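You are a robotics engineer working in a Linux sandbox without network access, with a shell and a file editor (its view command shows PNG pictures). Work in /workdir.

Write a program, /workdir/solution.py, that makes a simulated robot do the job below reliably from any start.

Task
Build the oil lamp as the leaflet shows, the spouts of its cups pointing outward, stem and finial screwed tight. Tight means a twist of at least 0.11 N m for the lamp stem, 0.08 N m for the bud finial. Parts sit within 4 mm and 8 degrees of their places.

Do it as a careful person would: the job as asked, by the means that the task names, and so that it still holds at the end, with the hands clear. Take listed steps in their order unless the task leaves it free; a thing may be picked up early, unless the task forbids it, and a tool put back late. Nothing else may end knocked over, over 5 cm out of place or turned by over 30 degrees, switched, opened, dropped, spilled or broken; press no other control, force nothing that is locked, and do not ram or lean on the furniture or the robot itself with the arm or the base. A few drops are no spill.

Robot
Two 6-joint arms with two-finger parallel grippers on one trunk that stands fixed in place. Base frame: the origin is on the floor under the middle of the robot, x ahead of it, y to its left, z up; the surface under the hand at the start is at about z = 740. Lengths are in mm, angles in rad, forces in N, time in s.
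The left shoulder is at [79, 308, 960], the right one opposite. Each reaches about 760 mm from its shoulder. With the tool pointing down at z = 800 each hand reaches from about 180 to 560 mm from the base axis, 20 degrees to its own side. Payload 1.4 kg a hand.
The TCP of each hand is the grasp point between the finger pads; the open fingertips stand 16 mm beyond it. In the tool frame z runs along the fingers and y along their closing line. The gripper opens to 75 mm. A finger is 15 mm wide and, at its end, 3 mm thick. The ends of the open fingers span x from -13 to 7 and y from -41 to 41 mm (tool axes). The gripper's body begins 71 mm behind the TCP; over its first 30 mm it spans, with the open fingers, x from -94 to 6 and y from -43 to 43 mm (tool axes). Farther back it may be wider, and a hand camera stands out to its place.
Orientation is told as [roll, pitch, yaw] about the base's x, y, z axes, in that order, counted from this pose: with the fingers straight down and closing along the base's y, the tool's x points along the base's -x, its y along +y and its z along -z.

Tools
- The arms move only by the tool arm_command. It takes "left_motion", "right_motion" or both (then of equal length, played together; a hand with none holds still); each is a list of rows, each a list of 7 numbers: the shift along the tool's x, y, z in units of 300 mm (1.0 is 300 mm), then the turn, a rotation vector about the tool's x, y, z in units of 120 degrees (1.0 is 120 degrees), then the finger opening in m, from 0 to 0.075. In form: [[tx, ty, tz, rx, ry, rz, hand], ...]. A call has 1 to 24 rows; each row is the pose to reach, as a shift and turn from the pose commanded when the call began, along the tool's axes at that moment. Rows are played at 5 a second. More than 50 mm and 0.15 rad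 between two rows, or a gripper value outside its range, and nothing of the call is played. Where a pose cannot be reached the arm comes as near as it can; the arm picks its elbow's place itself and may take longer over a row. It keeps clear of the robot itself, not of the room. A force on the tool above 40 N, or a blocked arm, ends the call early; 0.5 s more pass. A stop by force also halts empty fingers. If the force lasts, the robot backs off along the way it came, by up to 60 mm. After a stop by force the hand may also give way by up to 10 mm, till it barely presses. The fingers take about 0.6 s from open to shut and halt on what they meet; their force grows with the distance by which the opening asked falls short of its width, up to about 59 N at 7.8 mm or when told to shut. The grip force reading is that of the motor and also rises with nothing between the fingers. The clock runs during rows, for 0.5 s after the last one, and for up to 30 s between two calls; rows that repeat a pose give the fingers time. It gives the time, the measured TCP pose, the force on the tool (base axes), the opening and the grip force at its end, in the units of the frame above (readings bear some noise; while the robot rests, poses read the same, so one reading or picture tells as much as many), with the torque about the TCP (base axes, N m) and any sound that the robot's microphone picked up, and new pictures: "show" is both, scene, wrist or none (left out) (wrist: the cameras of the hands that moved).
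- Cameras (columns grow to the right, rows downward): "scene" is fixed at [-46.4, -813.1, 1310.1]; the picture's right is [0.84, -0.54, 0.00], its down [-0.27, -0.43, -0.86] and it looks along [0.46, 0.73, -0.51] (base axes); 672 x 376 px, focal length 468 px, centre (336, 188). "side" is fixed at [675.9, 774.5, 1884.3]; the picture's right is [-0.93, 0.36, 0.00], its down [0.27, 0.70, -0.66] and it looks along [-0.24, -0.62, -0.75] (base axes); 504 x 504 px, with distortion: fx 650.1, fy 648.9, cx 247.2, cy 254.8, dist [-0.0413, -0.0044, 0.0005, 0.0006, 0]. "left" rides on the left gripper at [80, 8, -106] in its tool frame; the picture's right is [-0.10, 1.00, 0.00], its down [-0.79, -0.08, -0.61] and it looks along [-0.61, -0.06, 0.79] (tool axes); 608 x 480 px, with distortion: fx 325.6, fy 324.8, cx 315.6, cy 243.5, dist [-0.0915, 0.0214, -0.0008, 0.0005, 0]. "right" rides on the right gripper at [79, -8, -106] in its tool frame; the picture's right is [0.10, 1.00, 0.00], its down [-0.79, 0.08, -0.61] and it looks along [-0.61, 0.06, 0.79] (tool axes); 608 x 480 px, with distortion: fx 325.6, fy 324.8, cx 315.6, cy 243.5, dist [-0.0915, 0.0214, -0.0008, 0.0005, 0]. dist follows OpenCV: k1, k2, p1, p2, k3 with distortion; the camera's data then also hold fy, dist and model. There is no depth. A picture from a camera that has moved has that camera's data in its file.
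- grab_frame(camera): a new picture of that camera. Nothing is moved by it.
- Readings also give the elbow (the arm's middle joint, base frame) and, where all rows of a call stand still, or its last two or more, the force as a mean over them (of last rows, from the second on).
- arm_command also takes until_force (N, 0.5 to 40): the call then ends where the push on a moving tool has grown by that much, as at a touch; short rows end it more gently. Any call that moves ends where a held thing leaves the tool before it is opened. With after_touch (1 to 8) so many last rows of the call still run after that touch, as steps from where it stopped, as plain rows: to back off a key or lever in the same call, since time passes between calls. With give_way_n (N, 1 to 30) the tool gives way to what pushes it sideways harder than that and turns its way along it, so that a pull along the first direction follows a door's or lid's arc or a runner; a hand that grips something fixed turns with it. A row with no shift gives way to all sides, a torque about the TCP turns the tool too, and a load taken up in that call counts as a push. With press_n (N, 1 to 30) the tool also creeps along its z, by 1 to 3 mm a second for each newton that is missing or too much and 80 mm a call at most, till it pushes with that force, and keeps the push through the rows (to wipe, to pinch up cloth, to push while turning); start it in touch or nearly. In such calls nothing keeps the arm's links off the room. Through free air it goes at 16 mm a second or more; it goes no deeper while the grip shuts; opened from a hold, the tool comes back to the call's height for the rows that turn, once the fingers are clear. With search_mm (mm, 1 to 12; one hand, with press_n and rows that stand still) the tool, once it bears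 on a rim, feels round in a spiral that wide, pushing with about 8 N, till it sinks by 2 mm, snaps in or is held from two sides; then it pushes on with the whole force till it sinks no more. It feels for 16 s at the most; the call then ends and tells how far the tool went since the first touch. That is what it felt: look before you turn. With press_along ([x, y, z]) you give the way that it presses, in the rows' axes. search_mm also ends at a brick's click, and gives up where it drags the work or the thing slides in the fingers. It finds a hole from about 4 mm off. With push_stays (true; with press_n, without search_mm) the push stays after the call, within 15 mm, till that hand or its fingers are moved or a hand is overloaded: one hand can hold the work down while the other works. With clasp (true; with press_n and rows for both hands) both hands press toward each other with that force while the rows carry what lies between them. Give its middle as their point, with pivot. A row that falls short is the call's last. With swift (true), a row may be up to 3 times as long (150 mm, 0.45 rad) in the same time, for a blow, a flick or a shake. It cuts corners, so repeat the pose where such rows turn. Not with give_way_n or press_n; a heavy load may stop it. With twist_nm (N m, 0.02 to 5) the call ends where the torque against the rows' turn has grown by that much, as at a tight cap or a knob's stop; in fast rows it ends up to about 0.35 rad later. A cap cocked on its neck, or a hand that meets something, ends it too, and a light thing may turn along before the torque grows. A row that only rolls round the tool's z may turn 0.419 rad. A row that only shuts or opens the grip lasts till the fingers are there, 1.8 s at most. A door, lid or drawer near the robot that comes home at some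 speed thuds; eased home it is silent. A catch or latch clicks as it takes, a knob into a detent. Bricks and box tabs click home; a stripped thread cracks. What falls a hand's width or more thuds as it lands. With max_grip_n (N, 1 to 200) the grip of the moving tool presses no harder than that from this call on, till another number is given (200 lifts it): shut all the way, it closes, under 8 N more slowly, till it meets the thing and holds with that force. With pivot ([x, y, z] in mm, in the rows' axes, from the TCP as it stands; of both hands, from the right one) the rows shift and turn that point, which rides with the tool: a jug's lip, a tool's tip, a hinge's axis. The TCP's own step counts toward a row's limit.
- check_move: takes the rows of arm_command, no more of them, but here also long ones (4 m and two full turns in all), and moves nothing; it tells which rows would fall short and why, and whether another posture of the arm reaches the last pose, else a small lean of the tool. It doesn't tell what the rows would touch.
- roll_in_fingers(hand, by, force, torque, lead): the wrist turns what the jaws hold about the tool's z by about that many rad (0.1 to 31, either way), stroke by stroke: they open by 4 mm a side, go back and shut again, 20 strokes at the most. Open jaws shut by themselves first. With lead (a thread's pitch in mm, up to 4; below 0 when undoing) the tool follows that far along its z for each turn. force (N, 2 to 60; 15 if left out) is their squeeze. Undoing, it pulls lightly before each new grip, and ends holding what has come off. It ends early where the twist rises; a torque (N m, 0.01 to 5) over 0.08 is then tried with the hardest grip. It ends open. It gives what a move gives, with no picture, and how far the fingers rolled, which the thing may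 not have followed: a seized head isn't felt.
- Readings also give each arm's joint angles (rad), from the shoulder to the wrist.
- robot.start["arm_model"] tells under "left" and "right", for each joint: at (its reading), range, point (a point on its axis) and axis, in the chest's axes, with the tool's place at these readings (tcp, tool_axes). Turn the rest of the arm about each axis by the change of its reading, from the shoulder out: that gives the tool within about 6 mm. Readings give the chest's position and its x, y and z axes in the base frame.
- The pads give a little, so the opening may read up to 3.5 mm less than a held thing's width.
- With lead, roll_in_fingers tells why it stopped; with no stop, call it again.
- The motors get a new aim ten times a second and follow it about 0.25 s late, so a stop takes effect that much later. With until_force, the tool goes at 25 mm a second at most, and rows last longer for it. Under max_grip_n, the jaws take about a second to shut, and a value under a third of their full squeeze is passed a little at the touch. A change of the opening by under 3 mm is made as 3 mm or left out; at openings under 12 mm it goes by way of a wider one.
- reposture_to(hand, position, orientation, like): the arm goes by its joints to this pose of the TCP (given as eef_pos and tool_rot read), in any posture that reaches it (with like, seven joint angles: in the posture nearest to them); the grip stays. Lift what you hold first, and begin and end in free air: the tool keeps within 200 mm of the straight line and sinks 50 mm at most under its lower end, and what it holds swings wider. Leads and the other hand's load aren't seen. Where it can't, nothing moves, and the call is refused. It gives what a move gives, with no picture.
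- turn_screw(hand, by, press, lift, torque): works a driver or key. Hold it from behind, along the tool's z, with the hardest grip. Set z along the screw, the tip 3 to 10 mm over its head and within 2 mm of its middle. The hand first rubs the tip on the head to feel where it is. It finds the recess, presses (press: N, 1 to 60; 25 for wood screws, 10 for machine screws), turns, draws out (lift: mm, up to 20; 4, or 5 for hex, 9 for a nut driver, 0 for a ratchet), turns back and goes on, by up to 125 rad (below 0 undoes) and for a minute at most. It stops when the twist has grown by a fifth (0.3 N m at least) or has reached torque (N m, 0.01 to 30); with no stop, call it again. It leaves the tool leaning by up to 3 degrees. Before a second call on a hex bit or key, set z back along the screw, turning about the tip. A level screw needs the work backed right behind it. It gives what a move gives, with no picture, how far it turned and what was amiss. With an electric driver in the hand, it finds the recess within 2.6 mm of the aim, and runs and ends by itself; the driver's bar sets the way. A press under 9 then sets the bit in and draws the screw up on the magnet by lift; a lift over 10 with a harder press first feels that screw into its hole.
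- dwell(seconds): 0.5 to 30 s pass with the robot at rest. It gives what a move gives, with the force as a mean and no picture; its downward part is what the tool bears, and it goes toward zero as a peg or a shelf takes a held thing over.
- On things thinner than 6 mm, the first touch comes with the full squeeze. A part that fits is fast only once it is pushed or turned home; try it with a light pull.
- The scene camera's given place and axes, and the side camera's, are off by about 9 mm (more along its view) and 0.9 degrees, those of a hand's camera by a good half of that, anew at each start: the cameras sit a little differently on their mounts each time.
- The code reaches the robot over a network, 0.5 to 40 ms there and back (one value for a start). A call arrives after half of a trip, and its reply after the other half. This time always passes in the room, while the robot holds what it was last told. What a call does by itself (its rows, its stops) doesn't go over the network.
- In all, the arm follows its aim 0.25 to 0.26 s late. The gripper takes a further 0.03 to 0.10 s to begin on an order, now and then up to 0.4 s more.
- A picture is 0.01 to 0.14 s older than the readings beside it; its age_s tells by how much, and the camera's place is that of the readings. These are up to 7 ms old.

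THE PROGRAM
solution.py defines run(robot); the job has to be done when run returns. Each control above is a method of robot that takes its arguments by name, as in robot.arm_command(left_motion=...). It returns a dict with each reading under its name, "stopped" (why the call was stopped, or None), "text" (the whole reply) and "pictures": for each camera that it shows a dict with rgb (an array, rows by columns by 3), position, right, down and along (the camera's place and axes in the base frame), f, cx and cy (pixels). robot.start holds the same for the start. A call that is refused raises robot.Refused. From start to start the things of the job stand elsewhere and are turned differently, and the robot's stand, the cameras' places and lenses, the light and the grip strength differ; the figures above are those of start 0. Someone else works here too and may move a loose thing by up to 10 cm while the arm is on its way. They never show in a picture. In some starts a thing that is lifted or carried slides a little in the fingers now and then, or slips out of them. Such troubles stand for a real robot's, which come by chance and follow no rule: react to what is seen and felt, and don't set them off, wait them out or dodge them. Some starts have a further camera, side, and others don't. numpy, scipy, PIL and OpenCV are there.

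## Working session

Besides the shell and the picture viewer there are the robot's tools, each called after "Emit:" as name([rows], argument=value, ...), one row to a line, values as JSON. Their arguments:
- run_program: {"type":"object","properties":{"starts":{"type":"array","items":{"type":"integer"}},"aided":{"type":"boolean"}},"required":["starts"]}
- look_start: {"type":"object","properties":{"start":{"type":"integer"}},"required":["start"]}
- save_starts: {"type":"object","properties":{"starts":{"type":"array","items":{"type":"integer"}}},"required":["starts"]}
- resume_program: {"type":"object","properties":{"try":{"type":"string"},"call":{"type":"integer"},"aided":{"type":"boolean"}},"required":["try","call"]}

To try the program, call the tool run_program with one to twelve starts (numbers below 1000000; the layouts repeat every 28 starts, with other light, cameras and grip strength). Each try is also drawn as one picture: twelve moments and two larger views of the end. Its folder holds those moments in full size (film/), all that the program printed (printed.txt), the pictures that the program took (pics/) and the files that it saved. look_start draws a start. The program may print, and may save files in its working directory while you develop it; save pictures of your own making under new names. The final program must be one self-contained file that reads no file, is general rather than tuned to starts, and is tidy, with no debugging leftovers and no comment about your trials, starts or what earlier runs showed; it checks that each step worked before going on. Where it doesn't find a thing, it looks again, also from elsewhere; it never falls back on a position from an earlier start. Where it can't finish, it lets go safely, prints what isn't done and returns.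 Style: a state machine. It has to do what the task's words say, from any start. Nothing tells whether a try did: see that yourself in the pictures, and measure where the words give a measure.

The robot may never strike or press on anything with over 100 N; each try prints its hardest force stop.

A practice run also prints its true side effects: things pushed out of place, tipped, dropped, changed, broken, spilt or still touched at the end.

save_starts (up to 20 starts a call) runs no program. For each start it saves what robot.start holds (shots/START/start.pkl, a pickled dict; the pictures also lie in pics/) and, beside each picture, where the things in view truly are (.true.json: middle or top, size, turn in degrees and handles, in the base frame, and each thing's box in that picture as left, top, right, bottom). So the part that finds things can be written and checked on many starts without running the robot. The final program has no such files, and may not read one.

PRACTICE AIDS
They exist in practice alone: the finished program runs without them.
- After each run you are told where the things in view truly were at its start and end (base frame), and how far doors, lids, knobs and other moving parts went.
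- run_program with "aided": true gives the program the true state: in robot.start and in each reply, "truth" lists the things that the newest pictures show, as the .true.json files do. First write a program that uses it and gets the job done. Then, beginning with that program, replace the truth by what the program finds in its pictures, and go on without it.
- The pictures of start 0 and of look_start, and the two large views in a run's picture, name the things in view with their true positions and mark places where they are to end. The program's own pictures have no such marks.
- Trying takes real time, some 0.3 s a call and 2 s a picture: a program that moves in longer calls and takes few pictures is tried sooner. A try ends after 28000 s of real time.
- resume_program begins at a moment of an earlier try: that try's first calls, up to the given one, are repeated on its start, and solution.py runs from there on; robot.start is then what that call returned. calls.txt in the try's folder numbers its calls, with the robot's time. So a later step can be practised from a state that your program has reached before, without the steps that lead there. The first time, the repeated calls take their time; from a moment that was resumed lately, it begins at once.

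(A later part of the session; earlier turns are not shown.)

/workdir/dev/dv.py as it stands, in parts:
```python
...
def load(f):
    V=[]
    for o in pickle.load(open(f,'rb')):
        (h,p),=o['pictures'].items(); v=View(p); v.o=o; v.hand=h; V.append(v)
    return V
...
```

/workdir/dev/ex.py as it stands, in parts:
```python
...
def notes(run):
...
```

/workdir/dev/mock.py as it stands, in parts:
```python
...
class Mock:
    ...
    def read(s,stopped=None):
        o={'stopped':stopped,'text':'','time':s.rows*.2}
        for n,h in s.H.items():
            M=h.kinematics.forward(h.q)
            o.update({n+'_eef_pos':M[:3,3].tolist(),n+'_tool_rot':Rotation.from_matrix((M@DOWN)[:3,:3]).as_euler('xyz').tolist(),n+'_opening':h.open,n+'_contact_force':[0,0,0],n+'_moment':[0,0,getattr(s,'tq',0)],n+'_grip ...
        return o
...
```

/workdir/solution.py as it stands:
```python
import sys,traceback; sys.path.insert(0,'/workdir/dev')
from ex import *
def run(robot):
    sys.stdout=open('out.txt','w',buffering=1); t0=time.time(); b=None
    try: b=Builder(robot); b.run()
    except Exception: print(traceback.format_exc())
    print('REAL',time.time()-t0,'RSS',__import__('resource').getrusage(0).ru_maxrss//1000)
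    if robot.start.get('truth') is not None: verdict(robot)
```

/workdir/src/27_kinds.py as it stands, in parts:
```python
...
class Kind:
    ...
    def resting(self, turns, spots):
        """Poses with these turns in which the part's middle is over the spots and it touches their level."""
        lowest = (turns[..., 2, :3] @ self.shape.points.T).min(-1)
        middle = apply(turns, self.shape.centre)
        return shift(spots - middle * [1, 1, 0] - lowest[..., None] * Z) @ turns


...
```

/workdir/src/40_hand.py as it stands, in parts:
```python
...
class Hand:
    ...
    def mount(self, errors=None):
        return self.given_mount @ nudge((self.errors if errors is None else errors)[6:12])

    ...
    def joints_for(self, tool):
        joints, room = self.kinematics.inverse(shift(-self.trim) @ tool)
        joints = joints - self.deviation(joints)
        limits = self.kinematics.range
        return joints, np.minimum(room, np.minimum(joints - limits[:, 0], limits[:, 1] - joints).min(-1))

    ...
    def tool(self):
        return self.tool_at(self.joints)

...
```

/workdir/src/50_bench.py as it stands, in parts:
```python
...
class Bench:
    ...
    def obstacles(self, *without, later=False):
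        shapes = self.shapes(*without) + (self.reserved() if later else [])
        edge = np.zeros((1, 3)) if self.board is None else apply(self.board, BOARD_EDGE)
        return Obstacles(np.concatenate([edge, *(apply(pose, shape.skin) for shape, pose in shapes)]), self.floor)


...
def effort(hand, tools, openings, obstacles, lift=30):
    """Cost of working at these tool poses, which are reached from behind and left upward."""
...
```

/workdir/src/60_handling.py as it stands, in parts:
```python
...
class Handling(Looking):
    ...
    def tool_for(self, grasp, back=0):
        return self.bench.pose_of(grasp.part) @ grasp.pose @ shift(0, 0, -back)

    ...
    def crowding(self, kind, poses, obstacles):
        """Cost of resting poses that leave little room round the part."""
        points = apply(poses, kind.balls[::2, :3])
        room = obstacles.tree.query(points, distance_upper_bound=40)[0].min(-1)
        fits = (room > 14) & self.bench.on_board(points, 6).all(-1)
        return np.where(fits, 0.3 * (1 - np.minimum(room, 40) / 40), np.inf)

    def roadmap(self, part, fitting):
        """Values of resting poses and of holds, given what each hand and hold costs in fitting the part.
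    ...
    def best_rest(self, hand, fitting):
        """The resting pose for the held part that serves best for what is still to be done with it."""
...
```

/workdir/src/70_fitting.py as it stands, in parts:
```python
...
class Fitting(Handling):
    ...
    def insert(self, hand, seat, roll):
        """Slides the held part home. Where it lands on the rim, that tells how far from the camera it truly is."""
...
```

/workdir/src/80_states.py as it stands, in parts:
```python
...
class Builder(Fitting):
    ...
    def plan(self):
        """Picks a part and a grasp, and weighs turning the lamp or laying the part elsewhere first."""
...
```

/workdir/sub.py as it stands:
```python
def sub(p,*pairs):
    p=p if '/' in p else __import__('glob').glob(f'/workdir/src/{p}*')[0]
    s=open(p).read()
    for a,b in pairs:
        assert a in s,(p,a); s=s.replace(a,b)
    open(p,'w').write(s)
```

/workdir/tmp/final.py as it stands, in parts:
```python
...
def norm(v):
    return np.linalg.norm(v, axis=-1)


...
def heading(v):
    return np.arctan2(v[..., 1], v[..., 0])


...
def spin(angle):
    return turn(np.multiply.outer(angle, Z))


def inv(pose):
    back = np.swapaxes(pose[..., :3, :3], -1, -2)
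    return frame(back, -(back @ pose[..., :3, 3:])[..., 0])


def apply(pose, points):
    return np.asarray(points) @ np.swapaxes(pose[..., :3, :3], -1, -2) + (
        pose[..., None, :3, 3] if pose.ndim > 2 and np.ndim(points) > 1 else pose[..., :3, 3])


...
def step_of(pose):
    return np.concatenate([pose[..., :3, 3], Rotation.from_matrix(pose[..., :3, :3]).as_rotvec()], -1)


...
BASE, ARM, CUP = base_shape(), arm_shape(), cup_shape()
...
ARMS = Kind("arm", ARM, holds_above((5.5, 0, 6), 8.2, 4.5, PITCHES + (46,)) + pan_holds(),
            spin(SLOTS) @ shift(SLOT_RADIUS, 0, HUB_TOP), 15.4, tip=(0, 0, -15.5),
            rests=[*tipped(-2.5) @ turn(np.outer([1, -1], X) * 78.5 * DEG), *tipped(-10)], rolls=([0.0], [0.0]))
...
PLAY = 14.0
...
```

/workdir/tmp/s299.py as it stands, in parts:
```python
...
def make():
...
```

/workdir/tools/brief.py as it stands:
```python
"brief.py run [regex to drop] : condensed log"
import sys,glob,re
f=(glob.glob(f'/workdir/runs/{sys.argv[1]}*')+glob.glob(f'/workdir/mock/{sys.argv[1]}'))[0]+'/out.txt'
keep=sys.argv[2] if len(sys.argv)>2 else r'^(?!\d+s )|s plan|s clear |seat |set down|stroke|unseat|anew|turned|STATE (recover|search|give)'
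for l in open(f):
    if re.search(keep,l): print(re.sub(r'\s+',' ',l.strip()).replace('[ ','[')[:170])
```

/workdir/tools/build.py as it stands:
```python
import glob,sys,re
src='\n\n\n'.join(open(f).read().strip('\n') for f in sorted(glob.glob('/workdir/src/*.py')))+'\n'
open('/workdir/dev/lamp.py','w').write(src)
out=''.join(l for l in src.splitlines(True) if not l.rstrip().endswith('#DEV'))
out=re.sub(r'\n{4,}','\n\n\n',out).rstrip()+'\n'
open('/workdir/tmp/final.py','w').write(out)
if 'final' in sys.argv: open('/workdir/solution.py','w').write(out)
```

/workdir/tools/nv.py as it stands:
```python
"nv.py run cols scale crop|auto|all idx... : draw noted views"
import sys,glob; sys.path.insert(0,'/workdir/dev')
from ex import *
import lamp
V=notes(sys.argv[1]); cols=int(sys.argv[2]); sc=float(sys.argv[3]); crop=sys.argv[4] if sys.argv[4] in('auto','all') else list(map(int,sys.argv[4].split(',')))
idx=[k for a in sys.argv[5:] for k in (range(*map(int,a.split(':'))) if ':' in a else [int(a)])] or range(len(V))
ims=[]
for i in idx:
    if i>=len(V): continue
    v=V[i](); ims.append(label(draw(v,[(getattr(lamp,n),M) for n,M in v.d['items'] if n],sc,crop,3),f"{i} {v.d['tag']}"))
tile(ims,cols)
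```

View /workdir/tmp/a.png

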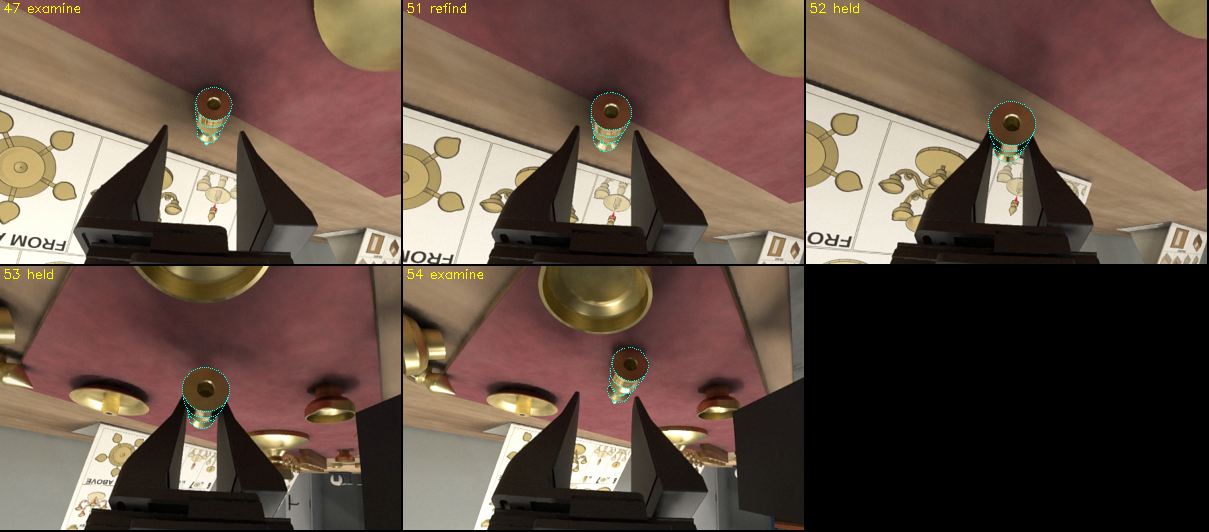

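```bash
cd /workdir && python - <<'E'
from sub import sub
sub('60',
('''        left for each hand and hold where the part is set down at least once more.
        """''','''        left for each hand and hold where the part is set down at least once more, if need be just as it is held.
        """'''),
('''        return poses, left, onward
''','''        return poses, left, onward.clip(max=40)
'''),
('''            tools = poses @ inv(hand.held)
            return (effort(hand, tools, hand.width + PLAY, obstacles) + self.crowding(kind, poses, obstacles)
                    + norm(tools[..., :3, 3] - hand.tool[:3, 3]) / 2000
''','''            tools = poses @ inv(hand.held)
            camera_room = obstacles.tree.query((tools @ hand.mount())[..., :3, 3], distance_upper_bound=45)[0]
            return (effort(hand, tools, hand.width + PLAY, obstacles) + self.crowding(kind, poses, obstacles)
                    + 2 * (camera_room < 45) + norm(tools[..., :3, 3] - hand.tool[:3, 3]) / 2000
'''))
sub('80',('self.roadmap(part, self.fitting)[2].clip(max=40)','self.roadmap(part, self.fitting)[2]'))
E
python tools/build.py; cat > tmp/t2.py <<'E'
from s299 import *
b,B,arm=make(); print(b.plan().__name__); g=b.grasp; h=g.hand
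h.joints=h.joints_for(b.tool_for(g))[0]; h.part=arm; h.held=inv(g.pose); h.width=22; B.loose.remove(arm)
p=b.best_rest(h,b.fitting); print(step_of(p))
h.part=None; arm.pose=ARMS.resting(spin(heading(p[:3,0]))@ARMS.rests[2],apply(p,ARM.centre)*[1,1,0]+749*Z); B.loose.append(arm); print(b.plan().__name__)
E
cd tmp && python t2.py; cd ..; grep -v " tap \| moving " runs/056_start290/out.txt | grep -B9 -A9 "mount: the lamp" | cut -c1-150
```

```text
2s plan arm [ 703.8  -154.31  778.74] right False 0.00 40.12 0.12 2.50 0
pick
2s set down arm right [ 271.32 -486.09  774.93] 2.00 6.84 12
[ 271.32 -486.09  774.93   -0.      0.03    0.25]
2s plan arm [ 309.22 -476.5   767.16] right True -18.00 1.14 0.00 2.50 0
turn
126s examine#292 cup 0.67 [ 1.91 -3.2  1.68][-0.2 -0.76 0.58]
126s refind#293 cup 0.66 210 [ 2.05 -1.08 -1.51][ 0.1 -0.04 0.17]
126s at grasp [-0.92 1.19 2.26][-0.24 -0.14 0.07] [0.3, -0.1, 2.5]
126s grip 41.00
127s held#294 0.49 0.49 231 [0.2 0.13 0.31][-0.11 0.21 0.1 ]
127s STATE mount
127s seat cup right 0 0.02 0.00 19.47
127s held#295 0.50 0.50 233 [ 0.11 -0.02 -0.09][-0.14 0.23 0.03]
127s lamp#296 0.23 613 [ 0.73 1.56 -2.48][-0.52 0.3 -4.14]
mount: the lamp is not where it was
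127s STATE recover
129s lamp#297 0.48 1284 [ 0.74 -2.88 -1.14][-0.74 0.15 -0.58]
131s lamp#298 0.52 1319 [ 0.11 1.71 -0.66][-0.02 0.07 0.27]
131s fitted#299 cup 0 0.13 35 [-0.02 -0.02 -0.04][-0.01 -0.06 -0.01]
131s fitted#300 cup 4 0.13 94 [-0.04 0.05 -0.14][-0.11 0.59 -0.1 ]
131s fitted#301 cup 1 0.53 136 [-0.42 0.68 -2.41][0.17 2.59 0.57]
131s spout [  0.   -29.35 -19.34 -21.13]
131s fitted#302 cup 2 0.67 180 [ 0.13 -0.27 0.63][-0.52 0.56 0.09]
131s spout [  0.   -50.23 -51.57 -54.4 ]
131s fitted#303 cup 3 0.66 166 [0.07 0.31 0.51][ 0.05 0.86 -0.23]
131s spout [  0.   -43.79 -53.86 -49.01]
131s STATE mount
131s seat cup right 0 0.02 0.00 19.91
132s held#304 0.50 0.50 233 [0.04 0.01 0.03][ 0.05 0.16 -0.16]
132s lamp#305 0.48 535 [2.59 1.7 3.22][ 0.38 -0.2 -0.47]
132s fitted#306 arm 0 0.57 235 [ 0.26 -0.39 -0.05][-0.46 1.67 0.46]
132s lamp#307 0.26 606 [ 0.83 -3.38 -2.93][-0.06 0.4  0.36]
132s lamp#308 0.26 604 [ 0.62 -3.25 -2.56][-0.08 0.39 0.33]
mount: the lamp is not where it was
132s STATE recover
135s lamp#309 0.50 1279 [-2.89 -3.58 -2.59][-0.4  0.15 0.16]
137s lamp#310 0.54 1312 [ 0.67 1.94 -0.59][0.01 0.06 0.27]
137s fitted#311 cup 0 0.16 34 [-0.04 -0.11 -0.04][ 0.04 -0.01 -0.02]
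137s fitted#312 cup 4 0.16 94 [-0.04 -0.01 -0.21][-0.03 0.25 0. ]
137s fitted#313 cup 1 0.55 134 [-0.36 0.68 -2.47][0.21 2.69 0.47]
137s spout [  0.   -29.28 -16.72 -21.49]
137s fitted#314 cup 2 0.68 179 [ 0.16 -0.22 0.62][-0.44 0.57 0.19]
137s spout [  0.   -50.5  -55.69 -57.16]
```

```bash
cd /workdir && python tools/nv.py 056_start290 2 1 0,0,608,400 296 305 307 298; grep -v " tap \| moving " runs/056_start290/out.txt | grep -A22 "fitted#314" | cut -c1-150
```

```text
137s fitted#314 cup 2 0.68 179 [ 0.16 -0.22 0.62][-0.44 0.57 0.19]
137s spout [  0.   -50.5  -55.69 -57.16]
137s fitted#315 cup 3 0.65 166 [0.13 0.29 0.46][ 0.06 0.78 -0.27]
137s spout [  0.   -44.55 -51.7  -48.34]
137s STATE mount
137s seat cup right 0 0.02 0.00 20.02
137s STATE lay_down
138s set down cup right [ 414.27 -200.96  749.  ] 0.00 0.51 65
139s held#316 0.55 0.55 232 [-0.04 0.01 -0.06][ 0.01 -0.23 0.21]
139s down [ 1.21 2.17 -2.06][ 0.08 -0.21 0.33] [-0.5, -0.3, 4.4]
139s examine#317 cup 0.64 [-0.3 -1.05 1.48][-0.33 0.73 0.39]
139s STATE choose
139s STATE plan
139s plan cup [ 417.79 -197.51  761.88] right True 0.00 0.77 0.00 0.00 0
139s STATE pick
139s examine#318 cup 0.69 [-0.14 -1.69 -1.19][ 0.52 -0.29 0.52]
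139s refind#319 cup 0.67 211 [ 0.95 2.34 -0.33][-0.03 -0.  0.08]
139s at grasp [2.47 1.89 1.61][-0.4  0.76 0.18] [-3.5, -2.1, 1.5]
139s grip 41.00
140s held#320 0.57 0.57 226 [-0.45 0.09 -0.24][ 0.42 0.35 -0.05]
140s STATE mount
140s seat cup right 4 0.02 0.00 18.41
140s held#321 0.58 0.58 226 [-0.26 0.03 0.43][0.02 0.21 0.09]
```

View /workdir/tmp/a.png

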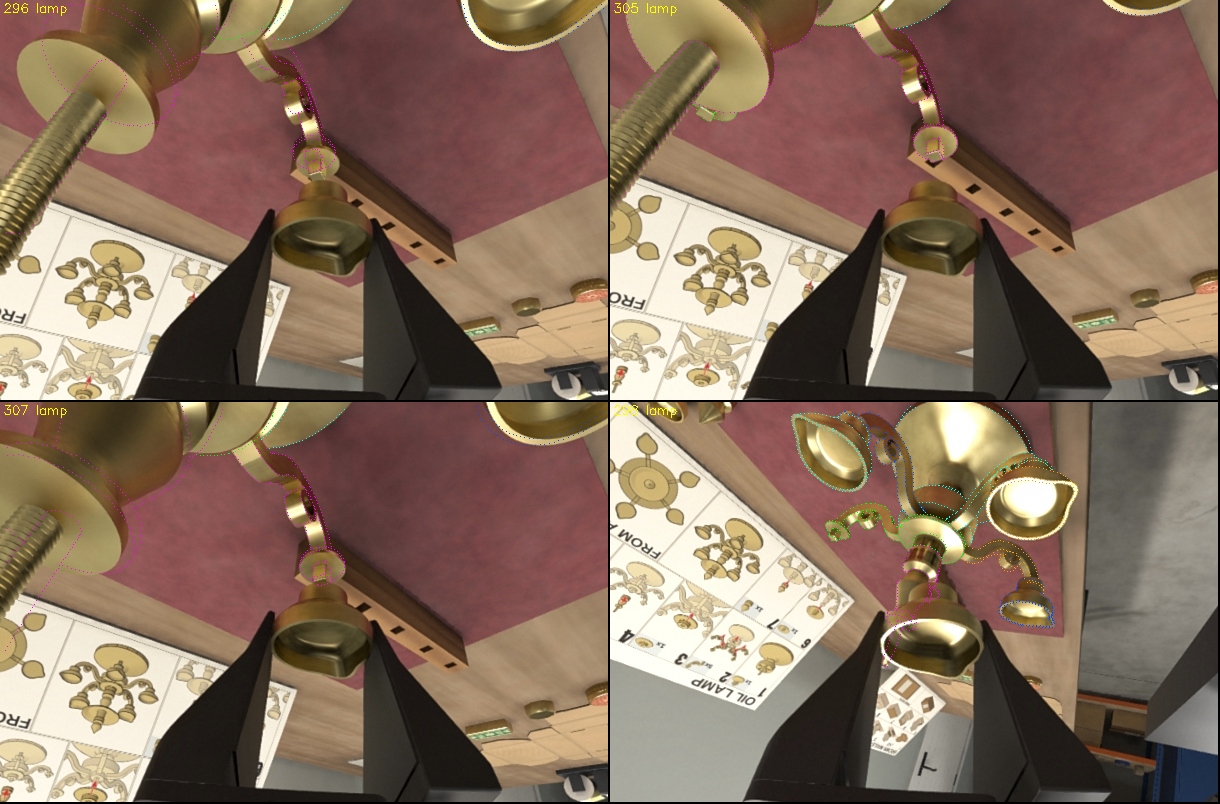

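```bash
cd /workdir && cat > tmp/camnear.py <<'E'
import sys,glob,re; sys.path.insert(0,'/workdir/dev')
from ex import *
rows=[]
for d in sorted(glob.glob('/workdir/runs/05[056]_*')):
    sc={int(m[1]):float(m[2]) for m in re.finditer(r's sight#(\d+) ([\d.]+)',open(d+'/out.txt').read())}
    f=open(d+'/notes.pkl','rb'); i=0; last=None; cur=[]
    while True:
        try: n=pickle.load(f)
        except EOFError: break
        if n['tag']=='sight' and n['items'][0][0]=='CUP':
            M=[M for k,M in n['items'] if k=='STEM'][0]; dist=norm(apply(M,STEM.skin)-n['pose'][:3,3]).min(); cur.append((dist,sc[i]))
        elif n['tag']=='examine' and cur: rows.append(np.min(cur,0)); cur=[]
        i+=1
r=np.array(rows); 
for lo,hi in((0,35),(35,45),(45,55),(55,70),(70,100),(100,300)):
    m=(r[:,0]>=lo)&(r[:,0]<hi)
    if m.any(): print(lo,hi,m.sum(),np.percentile(r[m,1],[0,25,50]).round(2))
E
python tmp/camnear.py
```

```text
0 35 10 [0.34 0.48 0.5 ]
35 45 37 [0.31 0.48 0.51]
45 55 7 [0.35 0.42 0.45]
55 70 18 [0.37 0.42 0.45]
70 100 3 [0.4  0.4  0.41]
100 300 40 [0.39 0.45 0.49]
```

```bash
cd /workdir && grep -v " tap \| moving \|  miss" runs/056_start282/out.txt | grep -B62 -A22 "does not go into" | cut -c1-130 | grep -v "STATE choose"
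```

```text
44s rack#105 0.00 [0. 0. 0.][0. 0. 0.]
44s rack#106 0.00 [0. 0. 0.][0. 0. 0.]
44s part#107 arm 0.71 [537.56  33.   765.9 ] 9.70 -47.50 1057.25
44s explored#108 left 560.98 1070.68 0 [0, 0, 0, 0, 0, 0]
44s STATE plan
44s plan arm [537.56  33.   765.9 ] left True 0.00 0.60 0.00 0.41 0
44s STATE pick
44s examine#109 arm 0.58 [-0.33 0.57 -1.96][-0.3  0.37 0.52]
44s refind#110 arm 0.60 218 [ 0.95 -2.53 0.22][-0.07 -0.05 -0.17]
44s at grasp [ 1.48 -0.8 -4.06][-0.01 0.23 -0.16] [-3.5, 2.4, 0.7]
44s grip 7.20
45s held#111 0.51 0.53 124 [-1.05 -0.12 0.03][-0.49 0.18 -0.22]
45s STATE mount
45s seat arm left 4 0.05 0.00 15.36
45s held#112 0.51 0.51 122 [ 0.28 -0.1 -0.42][-0.37 0.03 0.47]
45s lamp#113 0.56 750 [-1.9 -2.32 0.51][-0.04 0.29 -0.34]
45s sight#114 0.56 0.46 [ 0.03 -0.91 29.14][ 0.04 0.14 -0.3 ] [-1.8, 1.7, -1.2]
46s sight#115 0.55 0.50 [ 1.45 1.22 29.84][ 0.71 -0.08 -0.26] [-0.7, 0.1, -1.1]
46s sight#116 0.54 0.50 [ 1.36 1.17 29.9 ][ 0.65 -0.13 -0.25] [1.3, -1.2, -0.8]
46s sight#117 0.54 0.50 [ 1.51 1.25 29.93][ 0.68 -0.07 -0.27] [2.6, -2.4, -0.1]
46s sight#118 0.55 0.50 [ 1.89 1.58 30.33][ 0.75 -0.21 -0.29] [0.2, -0.2, -1.2]
46s sight#119 0.54 0.49 [-1.4 -0.27 14.18][ 0.65 -0.06 -0.12] [5.2, -2.5, 6.2]
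46s sight#120 0.55 0.49 [-1.75 -1.27 27.62][-0.1  0.61 0.37] [-1.0, -0.1, 0.0]
46s sight#121 0.54 0.51 [ 2.55 0.82 28.38][ 0.26 -0.32 0.39] [-0.3, 0.3, -0.5]
46s sight#122 0.54 0.50 [ 1.94 0.88 28.49][ 0.35 -0.1  0.41] [3.2, -2.5, 0.3]
47s sight#123 0.55 0.50 [ 0.94 0.15 26.95][ 0.08 0.02 -0.18] [3.5, -3.1, -0.7]
47s sight#124 0.56 0.52 [ 2.16 0.91 27.03][ 0.47 -0.15 -0.24] [-0.9, 0.8, -0.7]
47s sight#125 0.52 0.46 [ 1.79 -0.25 13.97][-0.01 -1.2  0.67] [2.6, -2.5, 9.8]
47s sight#126 0.56 0.41 [-2.28 -2.08 22.4 ][-0.88 -0.17 0.36] [3.0, -3.3, -0.2]
47s sight#127 0.54 0.42 [-0.47 0.38 22.68][-0.2  0.51 -0.15] [0.5, 0.1, -0.4]
47s sight#128 0.54 0.40 [ 0.01 0.69 22.71][-0.16 0.15 -0.15] [0.4, 0.8, -1.9]
47s sight#129 0.56 0.40 [-0.09 0.59 23.03][-0.14 0.46 -0.17] [-1.8, 1.7, -1.4]
48s sight#130 0.55 0.40 [ 0.37 0.81 23.09][-0.17 0.15 -0.15] [-0.9, -0.6, -2.1]
48s sight#131 0.54 0.48 [-1.06 -0.17 14.98][-0.04 0.26 0.53] [3.1, -1.2, 10.9]
48s sight#132 0.55 0.42 [-0.89 -2.31 25.8 ][-0.45 0.52 0.19] [-0.7, 1.4, -2.1]
48s sight#133 0.55 0.43 [ 1.85 -0.55 26.06][ 0.17 -1.93 0.24] [2.5, -1.9, 0.7]
48s sight#134 0.56 0.41 [ 0.34 0.26 25.42][0.05 0.65 0.24] [3.3, -1.9, 0.4]
48s sight#135 0.55 0.40 [ 3.06 0.86 26.46][ 0.3 -0.13 0.21] [-0.4, 1.4, -1.0]
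48s sight#136 0.54 0.39 [ 1.98 1.19 25.63][0.51 0.42 0.17] [-0.5, 0.5, -1.0]
49s sight#137 0.54 0.50 [-0.09 -0.35 14.45][0.46 0.58 0.07] [2.5, -2.7, 11.3]
49s sight#138 0.55 0.41 [-2.33 -1.25 22.53][-0.27 0.71 0.27] [0.2, -0.2, -2.1]
49s sight#139 0.55 0.42 [ 0.43 0.42 22.8 ][-0.01 0.72 0.16] [1.0, -0.9, -0.8]
49s sight#140 0.55 0.40 [-2.15 -0.39 20.41][0.34 0.99 0.02] [-0.9, -0.3, -1.1]
49s sight#141 0.56 0.46 [-0.7 -0.03 20.85][-0.25 0.41 0.29] [3.3, -2.2, -0.3]
49s sight#142 0.55 0.41 [ 0.38 0.68 21.17][0.18 0.3 0.15] [3.6, -2.1, 0.1]
49s sight#143 0.53 0.45 [-1.49 -0.21 15.06][0.51 0.34 0.03] [3.1, -1.8, 11.1]
50s sight#144 0.54 0.42 [-0.87 -1.45 23.81][-0.08 0.67 0.04] [-1.2, 1.0, -1.1]
50s sight#145 0.56 0.39 [-0.43 0.73 22.15][ 0.52 -0.04 0.18] [-0.4, 0.0, -1.0]
50s sight#146 0.55 0.39 [ 1.76 1.93 22.32][ 0.64 -1.18 0.19] [-2.2, 0.5, -1.8]
50s sight#147 0.56 0.38 [ 0.71 1.28 22.59][ 0.58 -0.98 0.14] [0.3, -0.2, -0.7]
50s sight#148 0.54 0.39 [ 0.78 1.71 22.99][0.69 0.  0.17] [-0.7, -0.1, -0.7]
50s sight#149 0.54 0.42 [ 0.3  1.18 16.03][ 0.76 -0.46 0.33] [2.6, -1.0, 10.3]
50s sight#150 0.55 0.41 [-0.89 -1.34 25.44][-0.25 -1.11 0.12] [-1.6, 0.9, -1.1]
50s sight#151 0.56 0.39 [ 1.02 -0.52 25.26][ 0.25 -0.78 -0. ] [-1.3, 1.8, -2.2]
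51s sight#152 0.55 0.39 [ 2.33 0.07 25.79][-0.09 -0.79 -0.06] [0.8, -0.8, -0.3]
51s sight#153 0.56 0.41 [ 2.  0.01 25.82][-0.06 -0.66 -0.03] [-0.1, 0.0, -1.8]
51s sight#154 0.55 0.39 [ 2.07 0.  26.56][-0.04 -0.68 -0.03] [-1.8, 2.8, -2.1]
51s sight#155 0.52 0.49 [ 0.48 -0.24 8.48][ 0.17 -0.57 0.05] [2.7, -2.7, 7.6]
51s sight#156 0.52 0.47 [ 0.37 -0.18 7.72][ 0.36 -0.58 0.12] [2.2, -2.3, 9.6]
51s sight#157 0.53 0.49 [ 0.29 -0.11 6.79][ 0.34 -0.82 0.21] [1.1, -1.3, 11.4]
52s held#158 0.49 0.49 109 [-0.83 0.08 -0.28][-0.1  6.64 0.45]
mount: the arm does not go into its seat
52s STATE recover
52s lamp#159 0.59 698 [1.95 1.18 2.19][ 0.02 -0.26 0.46]
53s lamp#160 0.60 682 [-0.37 -1.06 0.1 ][ 0.07 -0.02 0.03]
53s fitted#161 arm 0 0.16 137 [-0.43 0.2 -0.97][-0.09 0.29 -0.37]
53s fitted#162 arm 2 0.12 166 [-0.08 -0.07 0.11][-0.43 -0.87 -1.87]
54s fitted#163 arm 4 0.15 117 [-0.05 0.14 -0.04][-0.09 1.77 0.27]
54s fitted#164 arm 3 0.57 204 [ 0.17 0.03 -0.28][ 0.7  1.29 -0.45]
54s fitted#165 arm 1 0.62 194 [ 0.52 -0.16 -0.22][-0.71 1.36 -0.06]
54s STATE mount
54s seat arm left 0 0.68 0.00 22.79
55s held#166 0.56 0.57 116 [-0.32 -0.  0.3 ][ 0.01 -0.  -0.14]
55s lamp#167 0.54 786 [-1.43 -1.49 -0. ][ 0.02 -0.2 -0.69]
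55s sight#168 0.55 0.56 [-0.59 -0.99 26.13][-0.17 -0.18 0.03] [1.9, -1.9, -0.4]
55s sight#169 0.55 0.56 [ 1.44 -1.61 26.53][-0.25 -0.72 0.18] [-0.9, 1.4, -1.9]
55s sight#170 0.55 0.57 [ 1.76 -1.92 26.87][-0.35 -0.78 0.18] [2.7, -1.6, -0.5]
55s sight#171 0.52 0.65 [-1.5 -0.05 0.7 ][-0.04 0.03 -0.13] [-0.8, -0.2, 1.5]
56s lamp#172 0.53 1051 [-0.26 -1.61 1.36][-0.13 -0.03 -0.34]
56s fitted#173 arm 0 0.59 133 [0.09 0.24 0. ][-0.67 1.4 -0.58]
56s STATE plan
56s plan arm [453.02 168.55 778.12] left True 0.00 1.19 0.00 0.40 0
56s STATE pick
```

```bash
cd /workdir && cat > tools/cover.py <<'E'
import glob,re,collections
c=collections.defaultdict(list)
for d in sorted(glob.glob('/workdir/runs/0*_start*')):
    n,s=map(int,re.findall(r'(\d+)_start(\d+)',d)[0])
    if n>=36 and not 51<=n<=54: c[s%28].append(s)
print({l:len(c[l]) for l in range(28)})
E
python tools/cover.py; python tools/lint.py | grep -v undefined
```

```text
{0: 3, 1: 4, 2: 4, 3: 5, 4: 1, 5: 3, 6: 3, 7: 3, 8: 3, 9: 3, 10: 5, 11: 1, 12: 3, 13: 2, 14: 1, 15: 5, 16: 3, 17: 1, 18: 2, 19: 12, 20: 2, 21: 2, 22: 3, 23: 3, 24: 1, 25: 2, 26: 6, 27: 2}
```

Emit:
run_program(starts=[327,312,319,322,325,332,326,328])

```text
start 327: the program ran to its end; ended at 1330 s after 804 calls; force stops 0; side effects: none; picture: runs/057_start327/film.png
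truly, at the start (base frame, mm): lamp arm middle [699.0, -156.0, 780.0], turned -45.0 degrees; oil cup middle [171.0, -662.0, 754.0], turned -59.0 degrees; lamp arm middle [669.0, -185.0, 780.0], turned -45.0 degrees; oil cup middle [487.0, -475.0, 762.0], turned -136.0 degrees; lamp arm middle [639.0, -215.0, 780.0], turned -45.0 degrees; oil cup middle [94.0, -529.0, 762.0], turned -154.0 degrees; lamp arm middle [610.0, -245.0, 780.0], turned -45.0 degrees; oil cup middle [223.0, -408.0, 762.0], turned -139.0 degrees; lamp arm middle [580.0, -275.0, 780.0], turned -45.0 degrees; oil cup middle [277.0, -309.0, 762.0], turned -53.0 degrees; locking collar middle [571.0, -65.0, 757.0], turned 12.0 degrees; top dish middle [287.0, -618.0, 761.0], turned -145.0 degrees; lamp stem middle [555.0, -499.0, 754.0], turned -15.0 degrees; bud finial middle [232.0, -692.0, 758.0], turned -121.0 degrees; oil lamp base middle [442.0, -371.0, 805.0], turned -135.0 degrees; red felt board middle [435.0, -364.0, 762.0], turned -135.0 degrees
truly, at the end (base frame, mm): lamp arm middle [468.0, -318.0, 821.0], turned 71.0 degrees; oil cup middle [546.0, -375.0, 844.0], turned 0.0 degrees; lamp arm middle [402.0, -339.0, 821.0], turned 143.0 degrees; oil cup middle [372.0, -316.0, 844.0], turned 144.0 degrees; lamp arm middle [508.0, -375.0, 821.0], turned -1.0 degrees; oil cup middle [478.0, -466.0, 844.0], turned -73.0 degrees; lamp arm middle [467.0, -430.0, 821.0], turned -73.0 degrees; oil cup middle [370.0, -430.0, 844.0], turned -145.0 degrees; lamp arm middle [401.0, -408.0, 821.0], turned -145.0 degrees; oil cup middle [480.0, -282.0, 844.0], turned 72.0 degrees; locking collar middle [449.0, -374.0, 844.0], turned -49.0 degrees; top dish middle [449.0, -373.0, 920.0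], turned -37.0 degrees; lamp stem middle [449.0, -374.0, 897.0], turned 125.0 degrees; bud finial middle [449.0, -374.0, 954.0], turned 77.0 degrees; oil lamp base middle [449.0, -374.0, 805.0], turned 125.0 degrees; red felt board middle [435.0, -364.0, 762.0], turned -135.0 degrees

start 312: the program ran to its end; ended at 1386 s after 853 calls; force stops 0; side effects: none; picture: runs/057_start312/film.png
truly, at the start (base frame, mm): lamp arm middle [504.0, 284.0, 780.0], turned 0.0 degrees; oil cup middle [317.0, -340.0, 762.0], turned 87.0 degrees; lamp arm middle [504.0, 242.0, 780.0], turned 0.0 degrees; oil cup middle [527.0, -443.0, 753.0], turned -17.0 degrees; lamp arm middle [504.0, 200.0, 780.0], turned 0.0 degrees; oil cup middle [330.0, -441.0, 753.0], turned -22.0 degrees; lamp arm middle [504.0, 158.0, 780.0], turned 0.0 degrees; oil cup middle [616.0, -227.0, 762.0], turned 173.0 degrees; lamp arm middle [504.0, 116.0, 780.0], turned 0.0 degrees; oil cup middle [452.0, -222.0, 762.0], turned -77.0 degrees; locking collar middle [614.0, -20.0, 757.0], turned -4.0 degrees; top dish middle [462.0, -312.0, 761.0], turned 169.0 degrees; lamp stem middle [385.0, 24.0, 761.0], turned 52.0 degrees; bud finial middle [595.0, 90.0, 760.0], turned -66.0 degrees; oil lamp base middle [475.0, -50.0, 805.0], turned -90.0 degrees; red felt board middle [465.0, -50.0, 762.0], turned -90.0 degrees
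truly, at the end (base frame, mm): lamp arm middle [329.0, -21.0, 821.0], turned -152.0 degrees; oil cup middle [295.0, -39.0, 844.0], turned -152.0 degrees; lamp arm middle [338.0, 48.0, 821.0], turned 136.0 degrees; oil cup middle [477.0, -6.0, 844.0], turned -8.0 degrees; lamp arm middle [391.0, -51.0, 821.0], turned -80.0 degrees; oil cup middle [311.0, 74.0, 844.0], turned 136.0 degrees; lamp arm middle [406.0, 60.0, 821.0], turned 64.0 degrees; oil cup middle [423.0, 95.0, 844.0], turned 64.0 degrees; lamp arm middle [439.0, -1.0, 821.0], turned -8.0 degrees; oil cup middle [398.0, -88.0, 844.0], turned -80.0 degrees; locking collar middle [381.0, 7.0, 844.0], turned 26.0 degrees; top dish middle [381.0, 8.0, 920.0], turned 146.0 degrees; lamp stem middle [381.0, 7.0, 897.0], turned 57.0 degrees; bud finial middle [381.0, 7.0, 954.0], turned -77.0 degrees; red pill case middle [380.0, 575.0, 749.0], turned 90.0 degrees; brown mailer right front ear middle [346.0, 725.0, 741.0], turned to -0.0 degrees (shut 90.0, open 0.0)
truly, parts that move: brown mailer right front ear turns from 90 (shut) to 0 (open) degrees: -0 at the start, -0 to -0 on the way, -0 at the end

start 319: the program ran to its end; ended at 1628 s after 992 calls; force stops 1, the hardest at 40 N; side effects: none; picture: runs/057_start319/film.png
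truly, at the start (base frame, mm): lamp arm middle [454.0, 284.0, 780.0], turned 0.0 degrees; oil cup middle [312.0, 4.0, 762.0], turned 0.0 degrees; lamp arm middle [454.0, 242.0, 780.0], turned 0.0 degrees; oil cup middle [304.0, -88.0, 762.0], turned -54.0 degrees; lamp arm middle [454.0, 200.0, 780.0], turned 0.0 degrees; oil cup middle [403.0, -172.0, 762.0], turned -65.0 degrees; lamp arm middle [454.0, 158.0, 780.0], turned 0.0 degrees; oil cup middle [305.0, -182.0, 762.0], turned 59.0 degrees; lamp arm middle [454.0, 116.0, 780.0], turned 0.0 degrees; oil cup middle [388.0, -434.0, 753.0], turned 76.0 degrees; locking collar middle [544.0, 207.0, 757.0], turned -165.0 degrees; top dish middle [541.0, -380.0, 761.0], turned 19.0 degrees; lamp stem middle [498.0, 61.0, 760.0], turned 52.0 degrees; bud finial middle [620.0, -17.0, 751.0], turned -134.0 degrees; oil lamp base middle [425.0, -50.0, 805.0], turned -90.0 degrees; red pill case middle [330.0, 575.0, 749.0], turned 90.0 degrees
truly, at the end (base frame, mm): lamp arm middle [352.0, 46.0, 821.0], turned 67.0 degrees; oil cup middle [256.0, 56.0, 844.0], turned 139.0 degrees; lamp arm middle [278.0, -38.0, 821.0], turned -149.0 degrees; oil cup middle [351.0, -102.0, 844.0], turned -73.0 degrees; lamp arm middle [284.0, 31.0, 821.0], turned 139.0 degrees; oil cup middle [246.0, -57.0, 844.0], turned -149.0 degrees; lamp arm middle [388.0, -13.0, 821.0], turned -5.0 degrees; oil cup middle [367.0, 81.0, 844.0], turned 66.0 degrees; lamp arm middle [342.0, -66.0, 821.0], turned -77.0 degrees; oil cup middle [425.0, -17.0, 844.0], turned -4.0 degrees; locking collar middle [328.0, -8.0, 844.0], turned 61.0 degrees; top dish middle [329.0, -8.0, 920.0], turned 18.0 degrees; lamp stem middle [329.0, -8.0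, 897.0], turned 153.0 degrees; bud finial middle [329.0, -8.0, 954.0], turned 166.0 degrees; red pill case middle [330.0, 575.0, 749.0], turned 90.0 degrees; brass paperweight middle [420.0, 575.0, 748.0], turned 100.0 degrees
truly, parts that move: brown mailer right front ear turns from 90 (shut) to 0 (open) degrees: -0 at the start, -0 to -0 on the way, -0 at the end

start 322: the program ran to its end; ended at 1262 s after 784 calls; force stops 0; side effects: none; picture: runs/057_start322/film.png
truly, at the start (base frame, mm): lamp arm middle [454.0, 284.0, 780.0], turned 0.0 degrees; oil cup middle [411.0, -233.0, 762.0], turned 120.0 degrees; lamp arm middle [454.0, 242.0, 780.0], turned 0.0 degrees; oil cup middle [397.0, -419.0, 762.0], turned -60.0 degrees; lamp arm middle [454.0, 200.0, 780.0], turned 0.0 degrees; oil cup middle [268.0, -331.0, 762.0], turned 133.0 degrees; lamp arm middle [454.0, 158.0, 780.0], turned 0.0 degrees; oil cup middle [395.0, -154.0, 762.0], turned -89.0 degrees; lamp arm middle [454.0, 116.0, 780.0], turned 0.0 degrees; oil cup middle [532.0, -91.0, 762.0], turned -144.0 degrees; locking collar middle [265.0, -56.0, 757.0], turned -138.0 degrees; top dish middle [537.0, -406.0, 761.0], turned 94.0 degrees; lamp stem middle [252.0, 128.0, 759.0], turned -116.0 degrees; bud finial middle [451.0, -326.0, 760.0], turned 161.0 degrees; oil lamp base middle [425.0, -50.0, 805.0], turned -90.0 degrees; red pill case middle [330.0, 575.0, 749.0], turned 90.0 degrees
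truly, at the end (base frame, mm): lamp arm middle [381.0, -47.0, 821.0], turned -43.0 degrees; oil cup middle [297.0, -94.0, 844.0], turned -115.0 degrees; lamp arm middle [279.0, 1.0, 821.0], turned 173.0 degrees; oil cup middle [242.0, 6.0, 844.0], turned 172.0 degrees; lamp arm middle [313.0, -60.0, 821.0], turned -115.0 degrees; oil cup middle [320.0, 89.0, 844.0], turned 101.0 degrees; lamp arm middle [390.0, 23.0, 821.0], turned 29.0 degrees; oil cup middle [422.0, 41.0, 844.0], turned 29.0 degrees; lamp arm middle [327.0, 52.0, 821.0], turned 101.0 degrees; oil cup middle [408.0, -73.0, 844.0], turned -43.0 degrees; locking collar middle [337.0, -6.0, 844.0], turned 15.0 degrees; top dish middle [337.0, -6.0, 920.0], turned 119.0 degrees; lamp stem middle [338.0, -6.0, 897.0], turned 95.0 degrees; bud finial middle [338.0, -6.0, 954.0], turned 128.0 degrees; red pill case middle [330.0, 575.0, 749.0], turned 90.0 degrees; brass paperweight middle [420.0, 575.0, 748.0], turned 100.0 degrees

start 325: the program ran to its end; ended at 1550 s after 1049 calls; force stops 0; side effects: none; picture: runs/057_start325/film.png
truly, at the start (base frame, mm): lamp arm middle [504.0, 284.0, 780.0], turned 0.0 degrees; oil cup middle [334.0, -83.0, 762.0], turned -29.0 degrees; lamp arm middle [504.0, 242.0, 780.0], turned 0.0 degrees; oil cup middle [352.0, -291.0, 762.0], turned -155.0 degrees; lamp arm middle [504.0, 200.0, 780.0], turned 0.0 degrees; oil cup middle [559.0, -306.0, 762.0], turned 106.0 degrees; lamp arm middle [504.0, 158.0, 780.0], turned 0.0 degrees; oil cup middle [434.0, -161.0, 762.0], turned 14.0 degrees; lamp arm middle [504.0, 116.0, 780.0], turned 0.0 degrees; oil cup middle [496.0, -442.0, 753.0], turned 92.0 degrees; locking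 collar middle [608.0, 72.0, 757.0], turned -118.0 degrees; top dish middle [592.0, -195.0, 761.0], turned 86.0 degrees; lamp stem middle [516.0, -189.0, 760.0], turned 39.0 degrees; bud finial middle [433.0, -431.0, 753.0], turned -110.0 degrees; red pill case middle [380.0, 575.0, 749.0], turned 90.0 degrees; brass paperweight middle [470.0, 575.0, 748.0], turned 100.0 degrees
truly, at the end (base frame, mm): lamp arm middle [346.0, -51.0, 821.0], turned -118.0 degrees; oil cup middle [328.0, -84.0, 844.0], turned -118.0 degrees; lamp arm middle [414.0, -41.0, 821.0], turned -46.0 degrees; oil cup middle [278.0, 18.0, 844.0], turned 170.0 degrees; lamp arm middle [426.0, 28.0, 821.0], turned 26.0 degrees; oil cup middle [359.0, 98.0, 844.0], turned 98.0 degrees; lamp arm middle [365.0, 60.0, 821.0], turned 98.0 degrees; oil cup middle [440.0, -68.0, 844.0], turned -46.0 degrees; lamp arm middle [315.0, 12.0, 821.0], turned 170.0 degrees; oil cup middle [460.0, 44.0, 844.0], turned 26.0 degrees; locking collar middle [373.0, 2.0, 844.0], turned -174.0 degrees; top dish middle [372.0, 2.0, 920.0], turned 110.0 degrees; lamp stem middle [373.0, 2.0, 897.0], turned 169.0 degrees; bud finial middle [373.0, 2.0, 954.0], turned 116.0 degrees; red pill case middle [380.0, 575.0, 749.0], turned 90.0 degrees; brown mailer right outer wall middle [430.0, 718.0, 741.0], turned to -0.0 degrees (shut 90.0, open 0.0)
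truly, parts that move: brown mailer right front ear turns from 90 (shut) to 0 (open) degrees: -0 at the start, -0 to -0 on the way, -0 at the end; brown mailer right inner wall turns from 90 (shut) to 0 (open) degrees: 0 at the start, 0 to 0 on the way, 0 at the end; brown mailer right outer wall turns from 90 (shut) to 0 (open) degrees: -0 at the start, -0 to -0 on the way, -0 at the end

start 332: the program ran to its end; ended at 1397 s after 878 calls; force stops 0; side effects: none; picture: runs/057_start332/film.png
truly, at the start (base frame, mm): lamp arm middle [504.0, 284.0, 780.0], turned 0.0 degrees; oil cup middle [608.0, -106.0, 762.0], turned -3.0 degrees; lamp arm middle [504.0, 242.0, 780.0], turned 0.0 degrees; oil cup middle [339.0, 3.0, 762.0], turned -67.0 degrees; lamp arm middle [504.0, 200.0, 780.0], turned 0.0 degrees; oil cup middle [310.0, -397.0, 762.0], turned -2.0 degrees; lamp arm middle [504.0, 158.0, 780.0], turned 0.0 degrees; oil cup middle [484.0, -228.0, 762.0], turned 49.0 degrees; lamp arm middle [504.0, 116.0, 780.0], turned 0.0 degrees; oil cup middle [402.0, -443.0, 753.0], turned 24.0 degrees; locking collar middle [393.0, 249.0, 757.0], turned 98.0 degrees; top dish middle [571.0, -406.0, 761.0], turned 126.0 degrees; lamp stem middle [449.0, -158.0, 761.0], turned 49.0 degrees; bud finial middle [349.0, -220.0, 760.0], turned -173.0 degrees; red pill case middle [380.0, 575.0, 749.0], turned 90.0 degrees; oil lamp base middle [475.0, -50.0, 805.0], turned -90.0 degrees
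truly, at the end (base frame, mm): lamp arm middle [320.0, -37.0, 821.0], turned -145.0 degrees; oil cup middle [402.0, 88.0, 844.0], turned 71.0 degrees; lamp arm middle [389.0, 52.0, 821.0], turned 71.0 degrees; oil cup middle [289.0, -59.0, 844.0], turned -145.0 degrees; lamp arm middle [428.0, -5.0, 821.0], turned -1.0 degrees; oil cup middle [466.0, -6.0, 844.0], turned -2.0 degrees; lamp arm middle [322.0, 32.0, 821.0], turned 143.0 degrees; oil cup middle [292.0, 55.0, 844.0], turned 143.0 degrees; lamp arm middle [386.0, -60.0, 821.0], turned -73.0 degrees; oil cup middle [396.0, -96.0, 844.0], turned -73.0 degrees; locking collar middle [369.0, -3.0, 844.0], turned -83.0 degrees; top dish middle [369.0, -3.0, 920.0], turned -177.0 degrees; lamp stem middle [369.0, -4.0, 897.0], turned -132.0 degrees; bud finial middle [369.0, -4.0, 954.0], turned 79.0 degrees; red pill case middle [380.0, 575.0, 749.0], turned 90.0 degrees; brown mailer right front ear middle [346.0, 725.0, 741.0], turned to -0.0 degrees (shut 90.0, open 0.0)
truly, parts that move: brown mailer right front ear turns from 90 (shut) to 0 (open) degrees: -0 at the start, -0 to -0 on the way, -0 at the end

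start 326: the program ran to its end; ended at 1294 s after 814 calls; force stops 0; side effects: none; picture: runs/057_start326/film.png
truly, at the start (base frame, mm): lamp arm middle [454.0, 334.0, 780.0], turned 0.0 degrees; oil cup middle [454.0, -392.0, 753.0], turned 97.0 degrees; lamp arm middle [454.0, 292.0, 780.0], turned 0.0 degrees; oil cup middle [508.0, -244.0, 762.0], turned 46.0 degrees; lamp arm middle [454.0, 250.0, 780.0], turned 0.0 degrees; oil cup middle [376.0, -289.0, 762.0], turned -23.0 degrees; lamp arm middle [454.0, 208.0, 780.0], turned 0.0 degrees; oil cup middle [597.0, -18.0, 753.0], turned -161.0 degrees; lamp arm middle [454.0, 166.0, 780.0], turned 0.0 degrees; oil cup middle [591.0, -299.0, 753.0], turned 167.0 degrees; locking collar middle [305.0, 163.0, 757.0], turned -127.0 degrees; top dish middle [381.0, -134.0, 761.0], turned -85.0 degrees; lamp stem middle [653.0, 242.0, 752.0], turned 26.0 degrees; bud finial middle [560.0, -189.0, 760.0], turned -51.0 degrees; red pill case middle [330.0, 625.0, 749.0], turned 90.0 degrees; brass paperweight middle [420.0, 625.0, 748.0], turned 100.0 degrees
truly, at the end (base frame, mm): lamp arm middle [374.0, 94.0, 821.0], turned 74.0 degrees; oil cup middle [278.0, 90.0, 844.0], turned 146.0 degrees; lamp arm middle [309.0, 69.0, 821.0], turned 146.0 degrees; oil cup middle [283.0, -24.0, 844.0], turned -142.0 degrees; lamp arm middle [312.0, 0.0, 821.0], turned -142.0 degrees; oil cup middle [384.0, 130.0, 844.0], turned 75.0 degrees; lamp arm middle [379.0, -19.0, 821.0], turned -70.0 degrees; oil cup middle [455.0, 41.0, 844.0], turned 2.0 degrees; lamp arm middle [417.0, 39.0, 821.0], turned 2.0 degrees; oil cup middle [392.0, -54.0, 844.0], turned -70.0 degrees; locking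 collar middle [359.0, 37.0, 844.0], turned 81.0 degrees; top dish middle [359.0, 37.0, 920.0], turned 148.0 degrees; lamp stem middle [358.0, 37.0, 897.0], turned -82.0 degrees; bud finial middle [358.0, 37.0, 954.0], turned -91.0 degrees; red pill case middle [330.0, 625.0, 749.0], turned 90.0 degrees; brass paperweight middle [420.0, 625.0, 748.0], turned 100.0 degrees

start 328: the program ran to its end; ended at 1424 s after 933 calls; force stops 0; side effects: none; picture: runs/057_start328/film.png
truly, at the start (base frame, mm): lamp arm middle [404.0, 284.0, 780.0], turned 0.0 degrees; oil cup middle [251.0, 59.0, 762.0], turned 18.0 degrees; lamp arm middle [404.0, 242.0, 780.0], turned 0.0 degrees; oil cup middle [266.0, -16.0, 762.0], turned 15.0 degrees; lamp arm middle [404.0, 200.0, 780.0], turned 0.0 degrees; oil cup middle [203.0, -449.0, 753.0], turned -161.0 degrees; lamp arm middle [404.0, 158.0, 780.0], turned 0.0 degrees; oil cup middle [214.0, -154.0, 762.0], turned 88.0 degrees; lamp arm middle [404.0, 116.0, 780.0], turned 0.0 degrees; oil cup middle [341.0, -392.0, 762.0], turned -105.0 degrees; locking collar middle [310.0, 273.0, 757.0], turned -126.0 degrees; top dish middle [497.0, -330.0, 761.0], turned -118.0 degrees; lamp stem middle [520.0, 195.0, 759.0], turned -71.0 degrees; bud finial middle [473.0, 57.0, 760.0], turned -71.0 degrees; oil lamp base middle [375.0, -50.0, 805.0], turned -90.0 degrees; red felt board middle [365.0, -50.0, 762.0], turned -90.0 degrees
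truly, at the end (base frame, mm): lamp arm middle [421.0, -12.0, 821.0], turned 33.0 degrees; oil cup middle [275.0, -38.0, 844.0], turned 179.0 degrees; lamp arm middle [356.0, 13.0, 821.0], turned 105.0 degrees; oil cup middle [336.0, -134.0, 844.0], turned -111.0 degrees; lamp arm middle [417.0, -81.0, 821.0], turned -39.0 degrees; oil cup middle [446.0, -105.0, 844.0], turned -40.0 degrees; lamp arm middle [350.0, -99.0, 821.0], turned -111.0 degrees; oil cup middle [453.0, 8.0, 844.0], turned 33.0 degrees; lamp arm middle [312.0, -40.0, 821.0], turned 177.0 degrees; oil cup middle [347.0, 50.0, 844.0], turned 105.0 degrees; locking collar middle [371.0, -44.0, 844.0], turned 134.0 degrees; top dish middle [371.0, -44.0, 920.0], turned -143.0 degrees; lamp stem middle [371.0, -44.0, 897.0], turned 76.0 degrees; bud finial middle [371.0, -44.0, 954.0], turned 153.0 degrees; red pill case middle [280.0, 575.0, 749.0], turned 90.0 degrees; brown mailer right front ear middle [246.0, 725.0, 741.0], turned to -0.0 degrees (shut 90.0, open 0.0)
truly, parts that move: brown mailer right front ear turns from 90 (shut) to 0 (open) degrees: -0 at the start, -0 to -0 on the way, -0 at the end
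```

```bash
cd /workdir; cat > tools/trou.sh <<'E'
for d in runs/$1_*; do echo "== $(basename $d): $(python tools/brief.py $(basename $d) '^(?!\d+s |REAL)' | sed 's/; the commanded.*//; s/stopped in row [0-9]* //' | cut -c1-110 | tr '\n' '|')"; done
E
sh tools/trou.sh 057; grep reposture runs/057_start319/calls.txt; grep -n "resisted" runs/057_start319/out.txt | cut -c1-100;  grep -v " tap \| moving \|  miss" runs/057_start319/out.txt | grep -B12 -A8 "force" | cut -c1-150
```

```text
== 057_start312: pick: the cup is not where it was|pick: the finial is not where it was|mount: (left hand): the held thing left the tool|the finial has fallen|The lamp is built.|
== 057_start319: mount: (left hand): the held thing left the tool|the arm has fallen|pick: right hand out of reach, approached as far as the arm can|plan: no hand can take the stem as it lies|pick: the cup is not where it was|pick: the finial is not where it was|pick: (left hand): the held thing left the tool|the finial has fallen|The lamp is built.|
== 057_start322: The lamp is built.|
== 057_start325: pick: (left hand): the held thing left the tool|the arm has fallen|pick: the cup is not where it was|pick: (right hand): the held thing left the tool|the finial has fallen|The lamp is built.|
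== 057_start326: pick: the cup is not where it was|The lamp is built.|
== 057_start327: The lamp is built.|
== 057_start328: The lamp is built.|
== 057_start332: mount: (left hand): the held thing left the tool|the arm has fallen|pick: (right hand): the held thing left the tool|the finial has fallen|The lamp is built.|
1 0.8 s reposture_to
3 3.4 s reposture_to
70 133.3 s reposture_to
104 189.2 s reposture_to
194 316.1 s reposture_to
208 340.2 s reposture_to
285 455.2 s reposture_to
394 596.1 s reposture_to
401 611.5 s reposture_to
562 943.1 s reposture_to
757 1200.0 s reposture_to
791 1255.8 s reposture_to
805 1273.4 s reposture_to
866 1339.8 s reposture_to
984 1610.5 s reposture_to
602:142s resisted [0.08, -0.03, -0.44]
1035:202s resisted [0.22, 0.02, -0.18]
```

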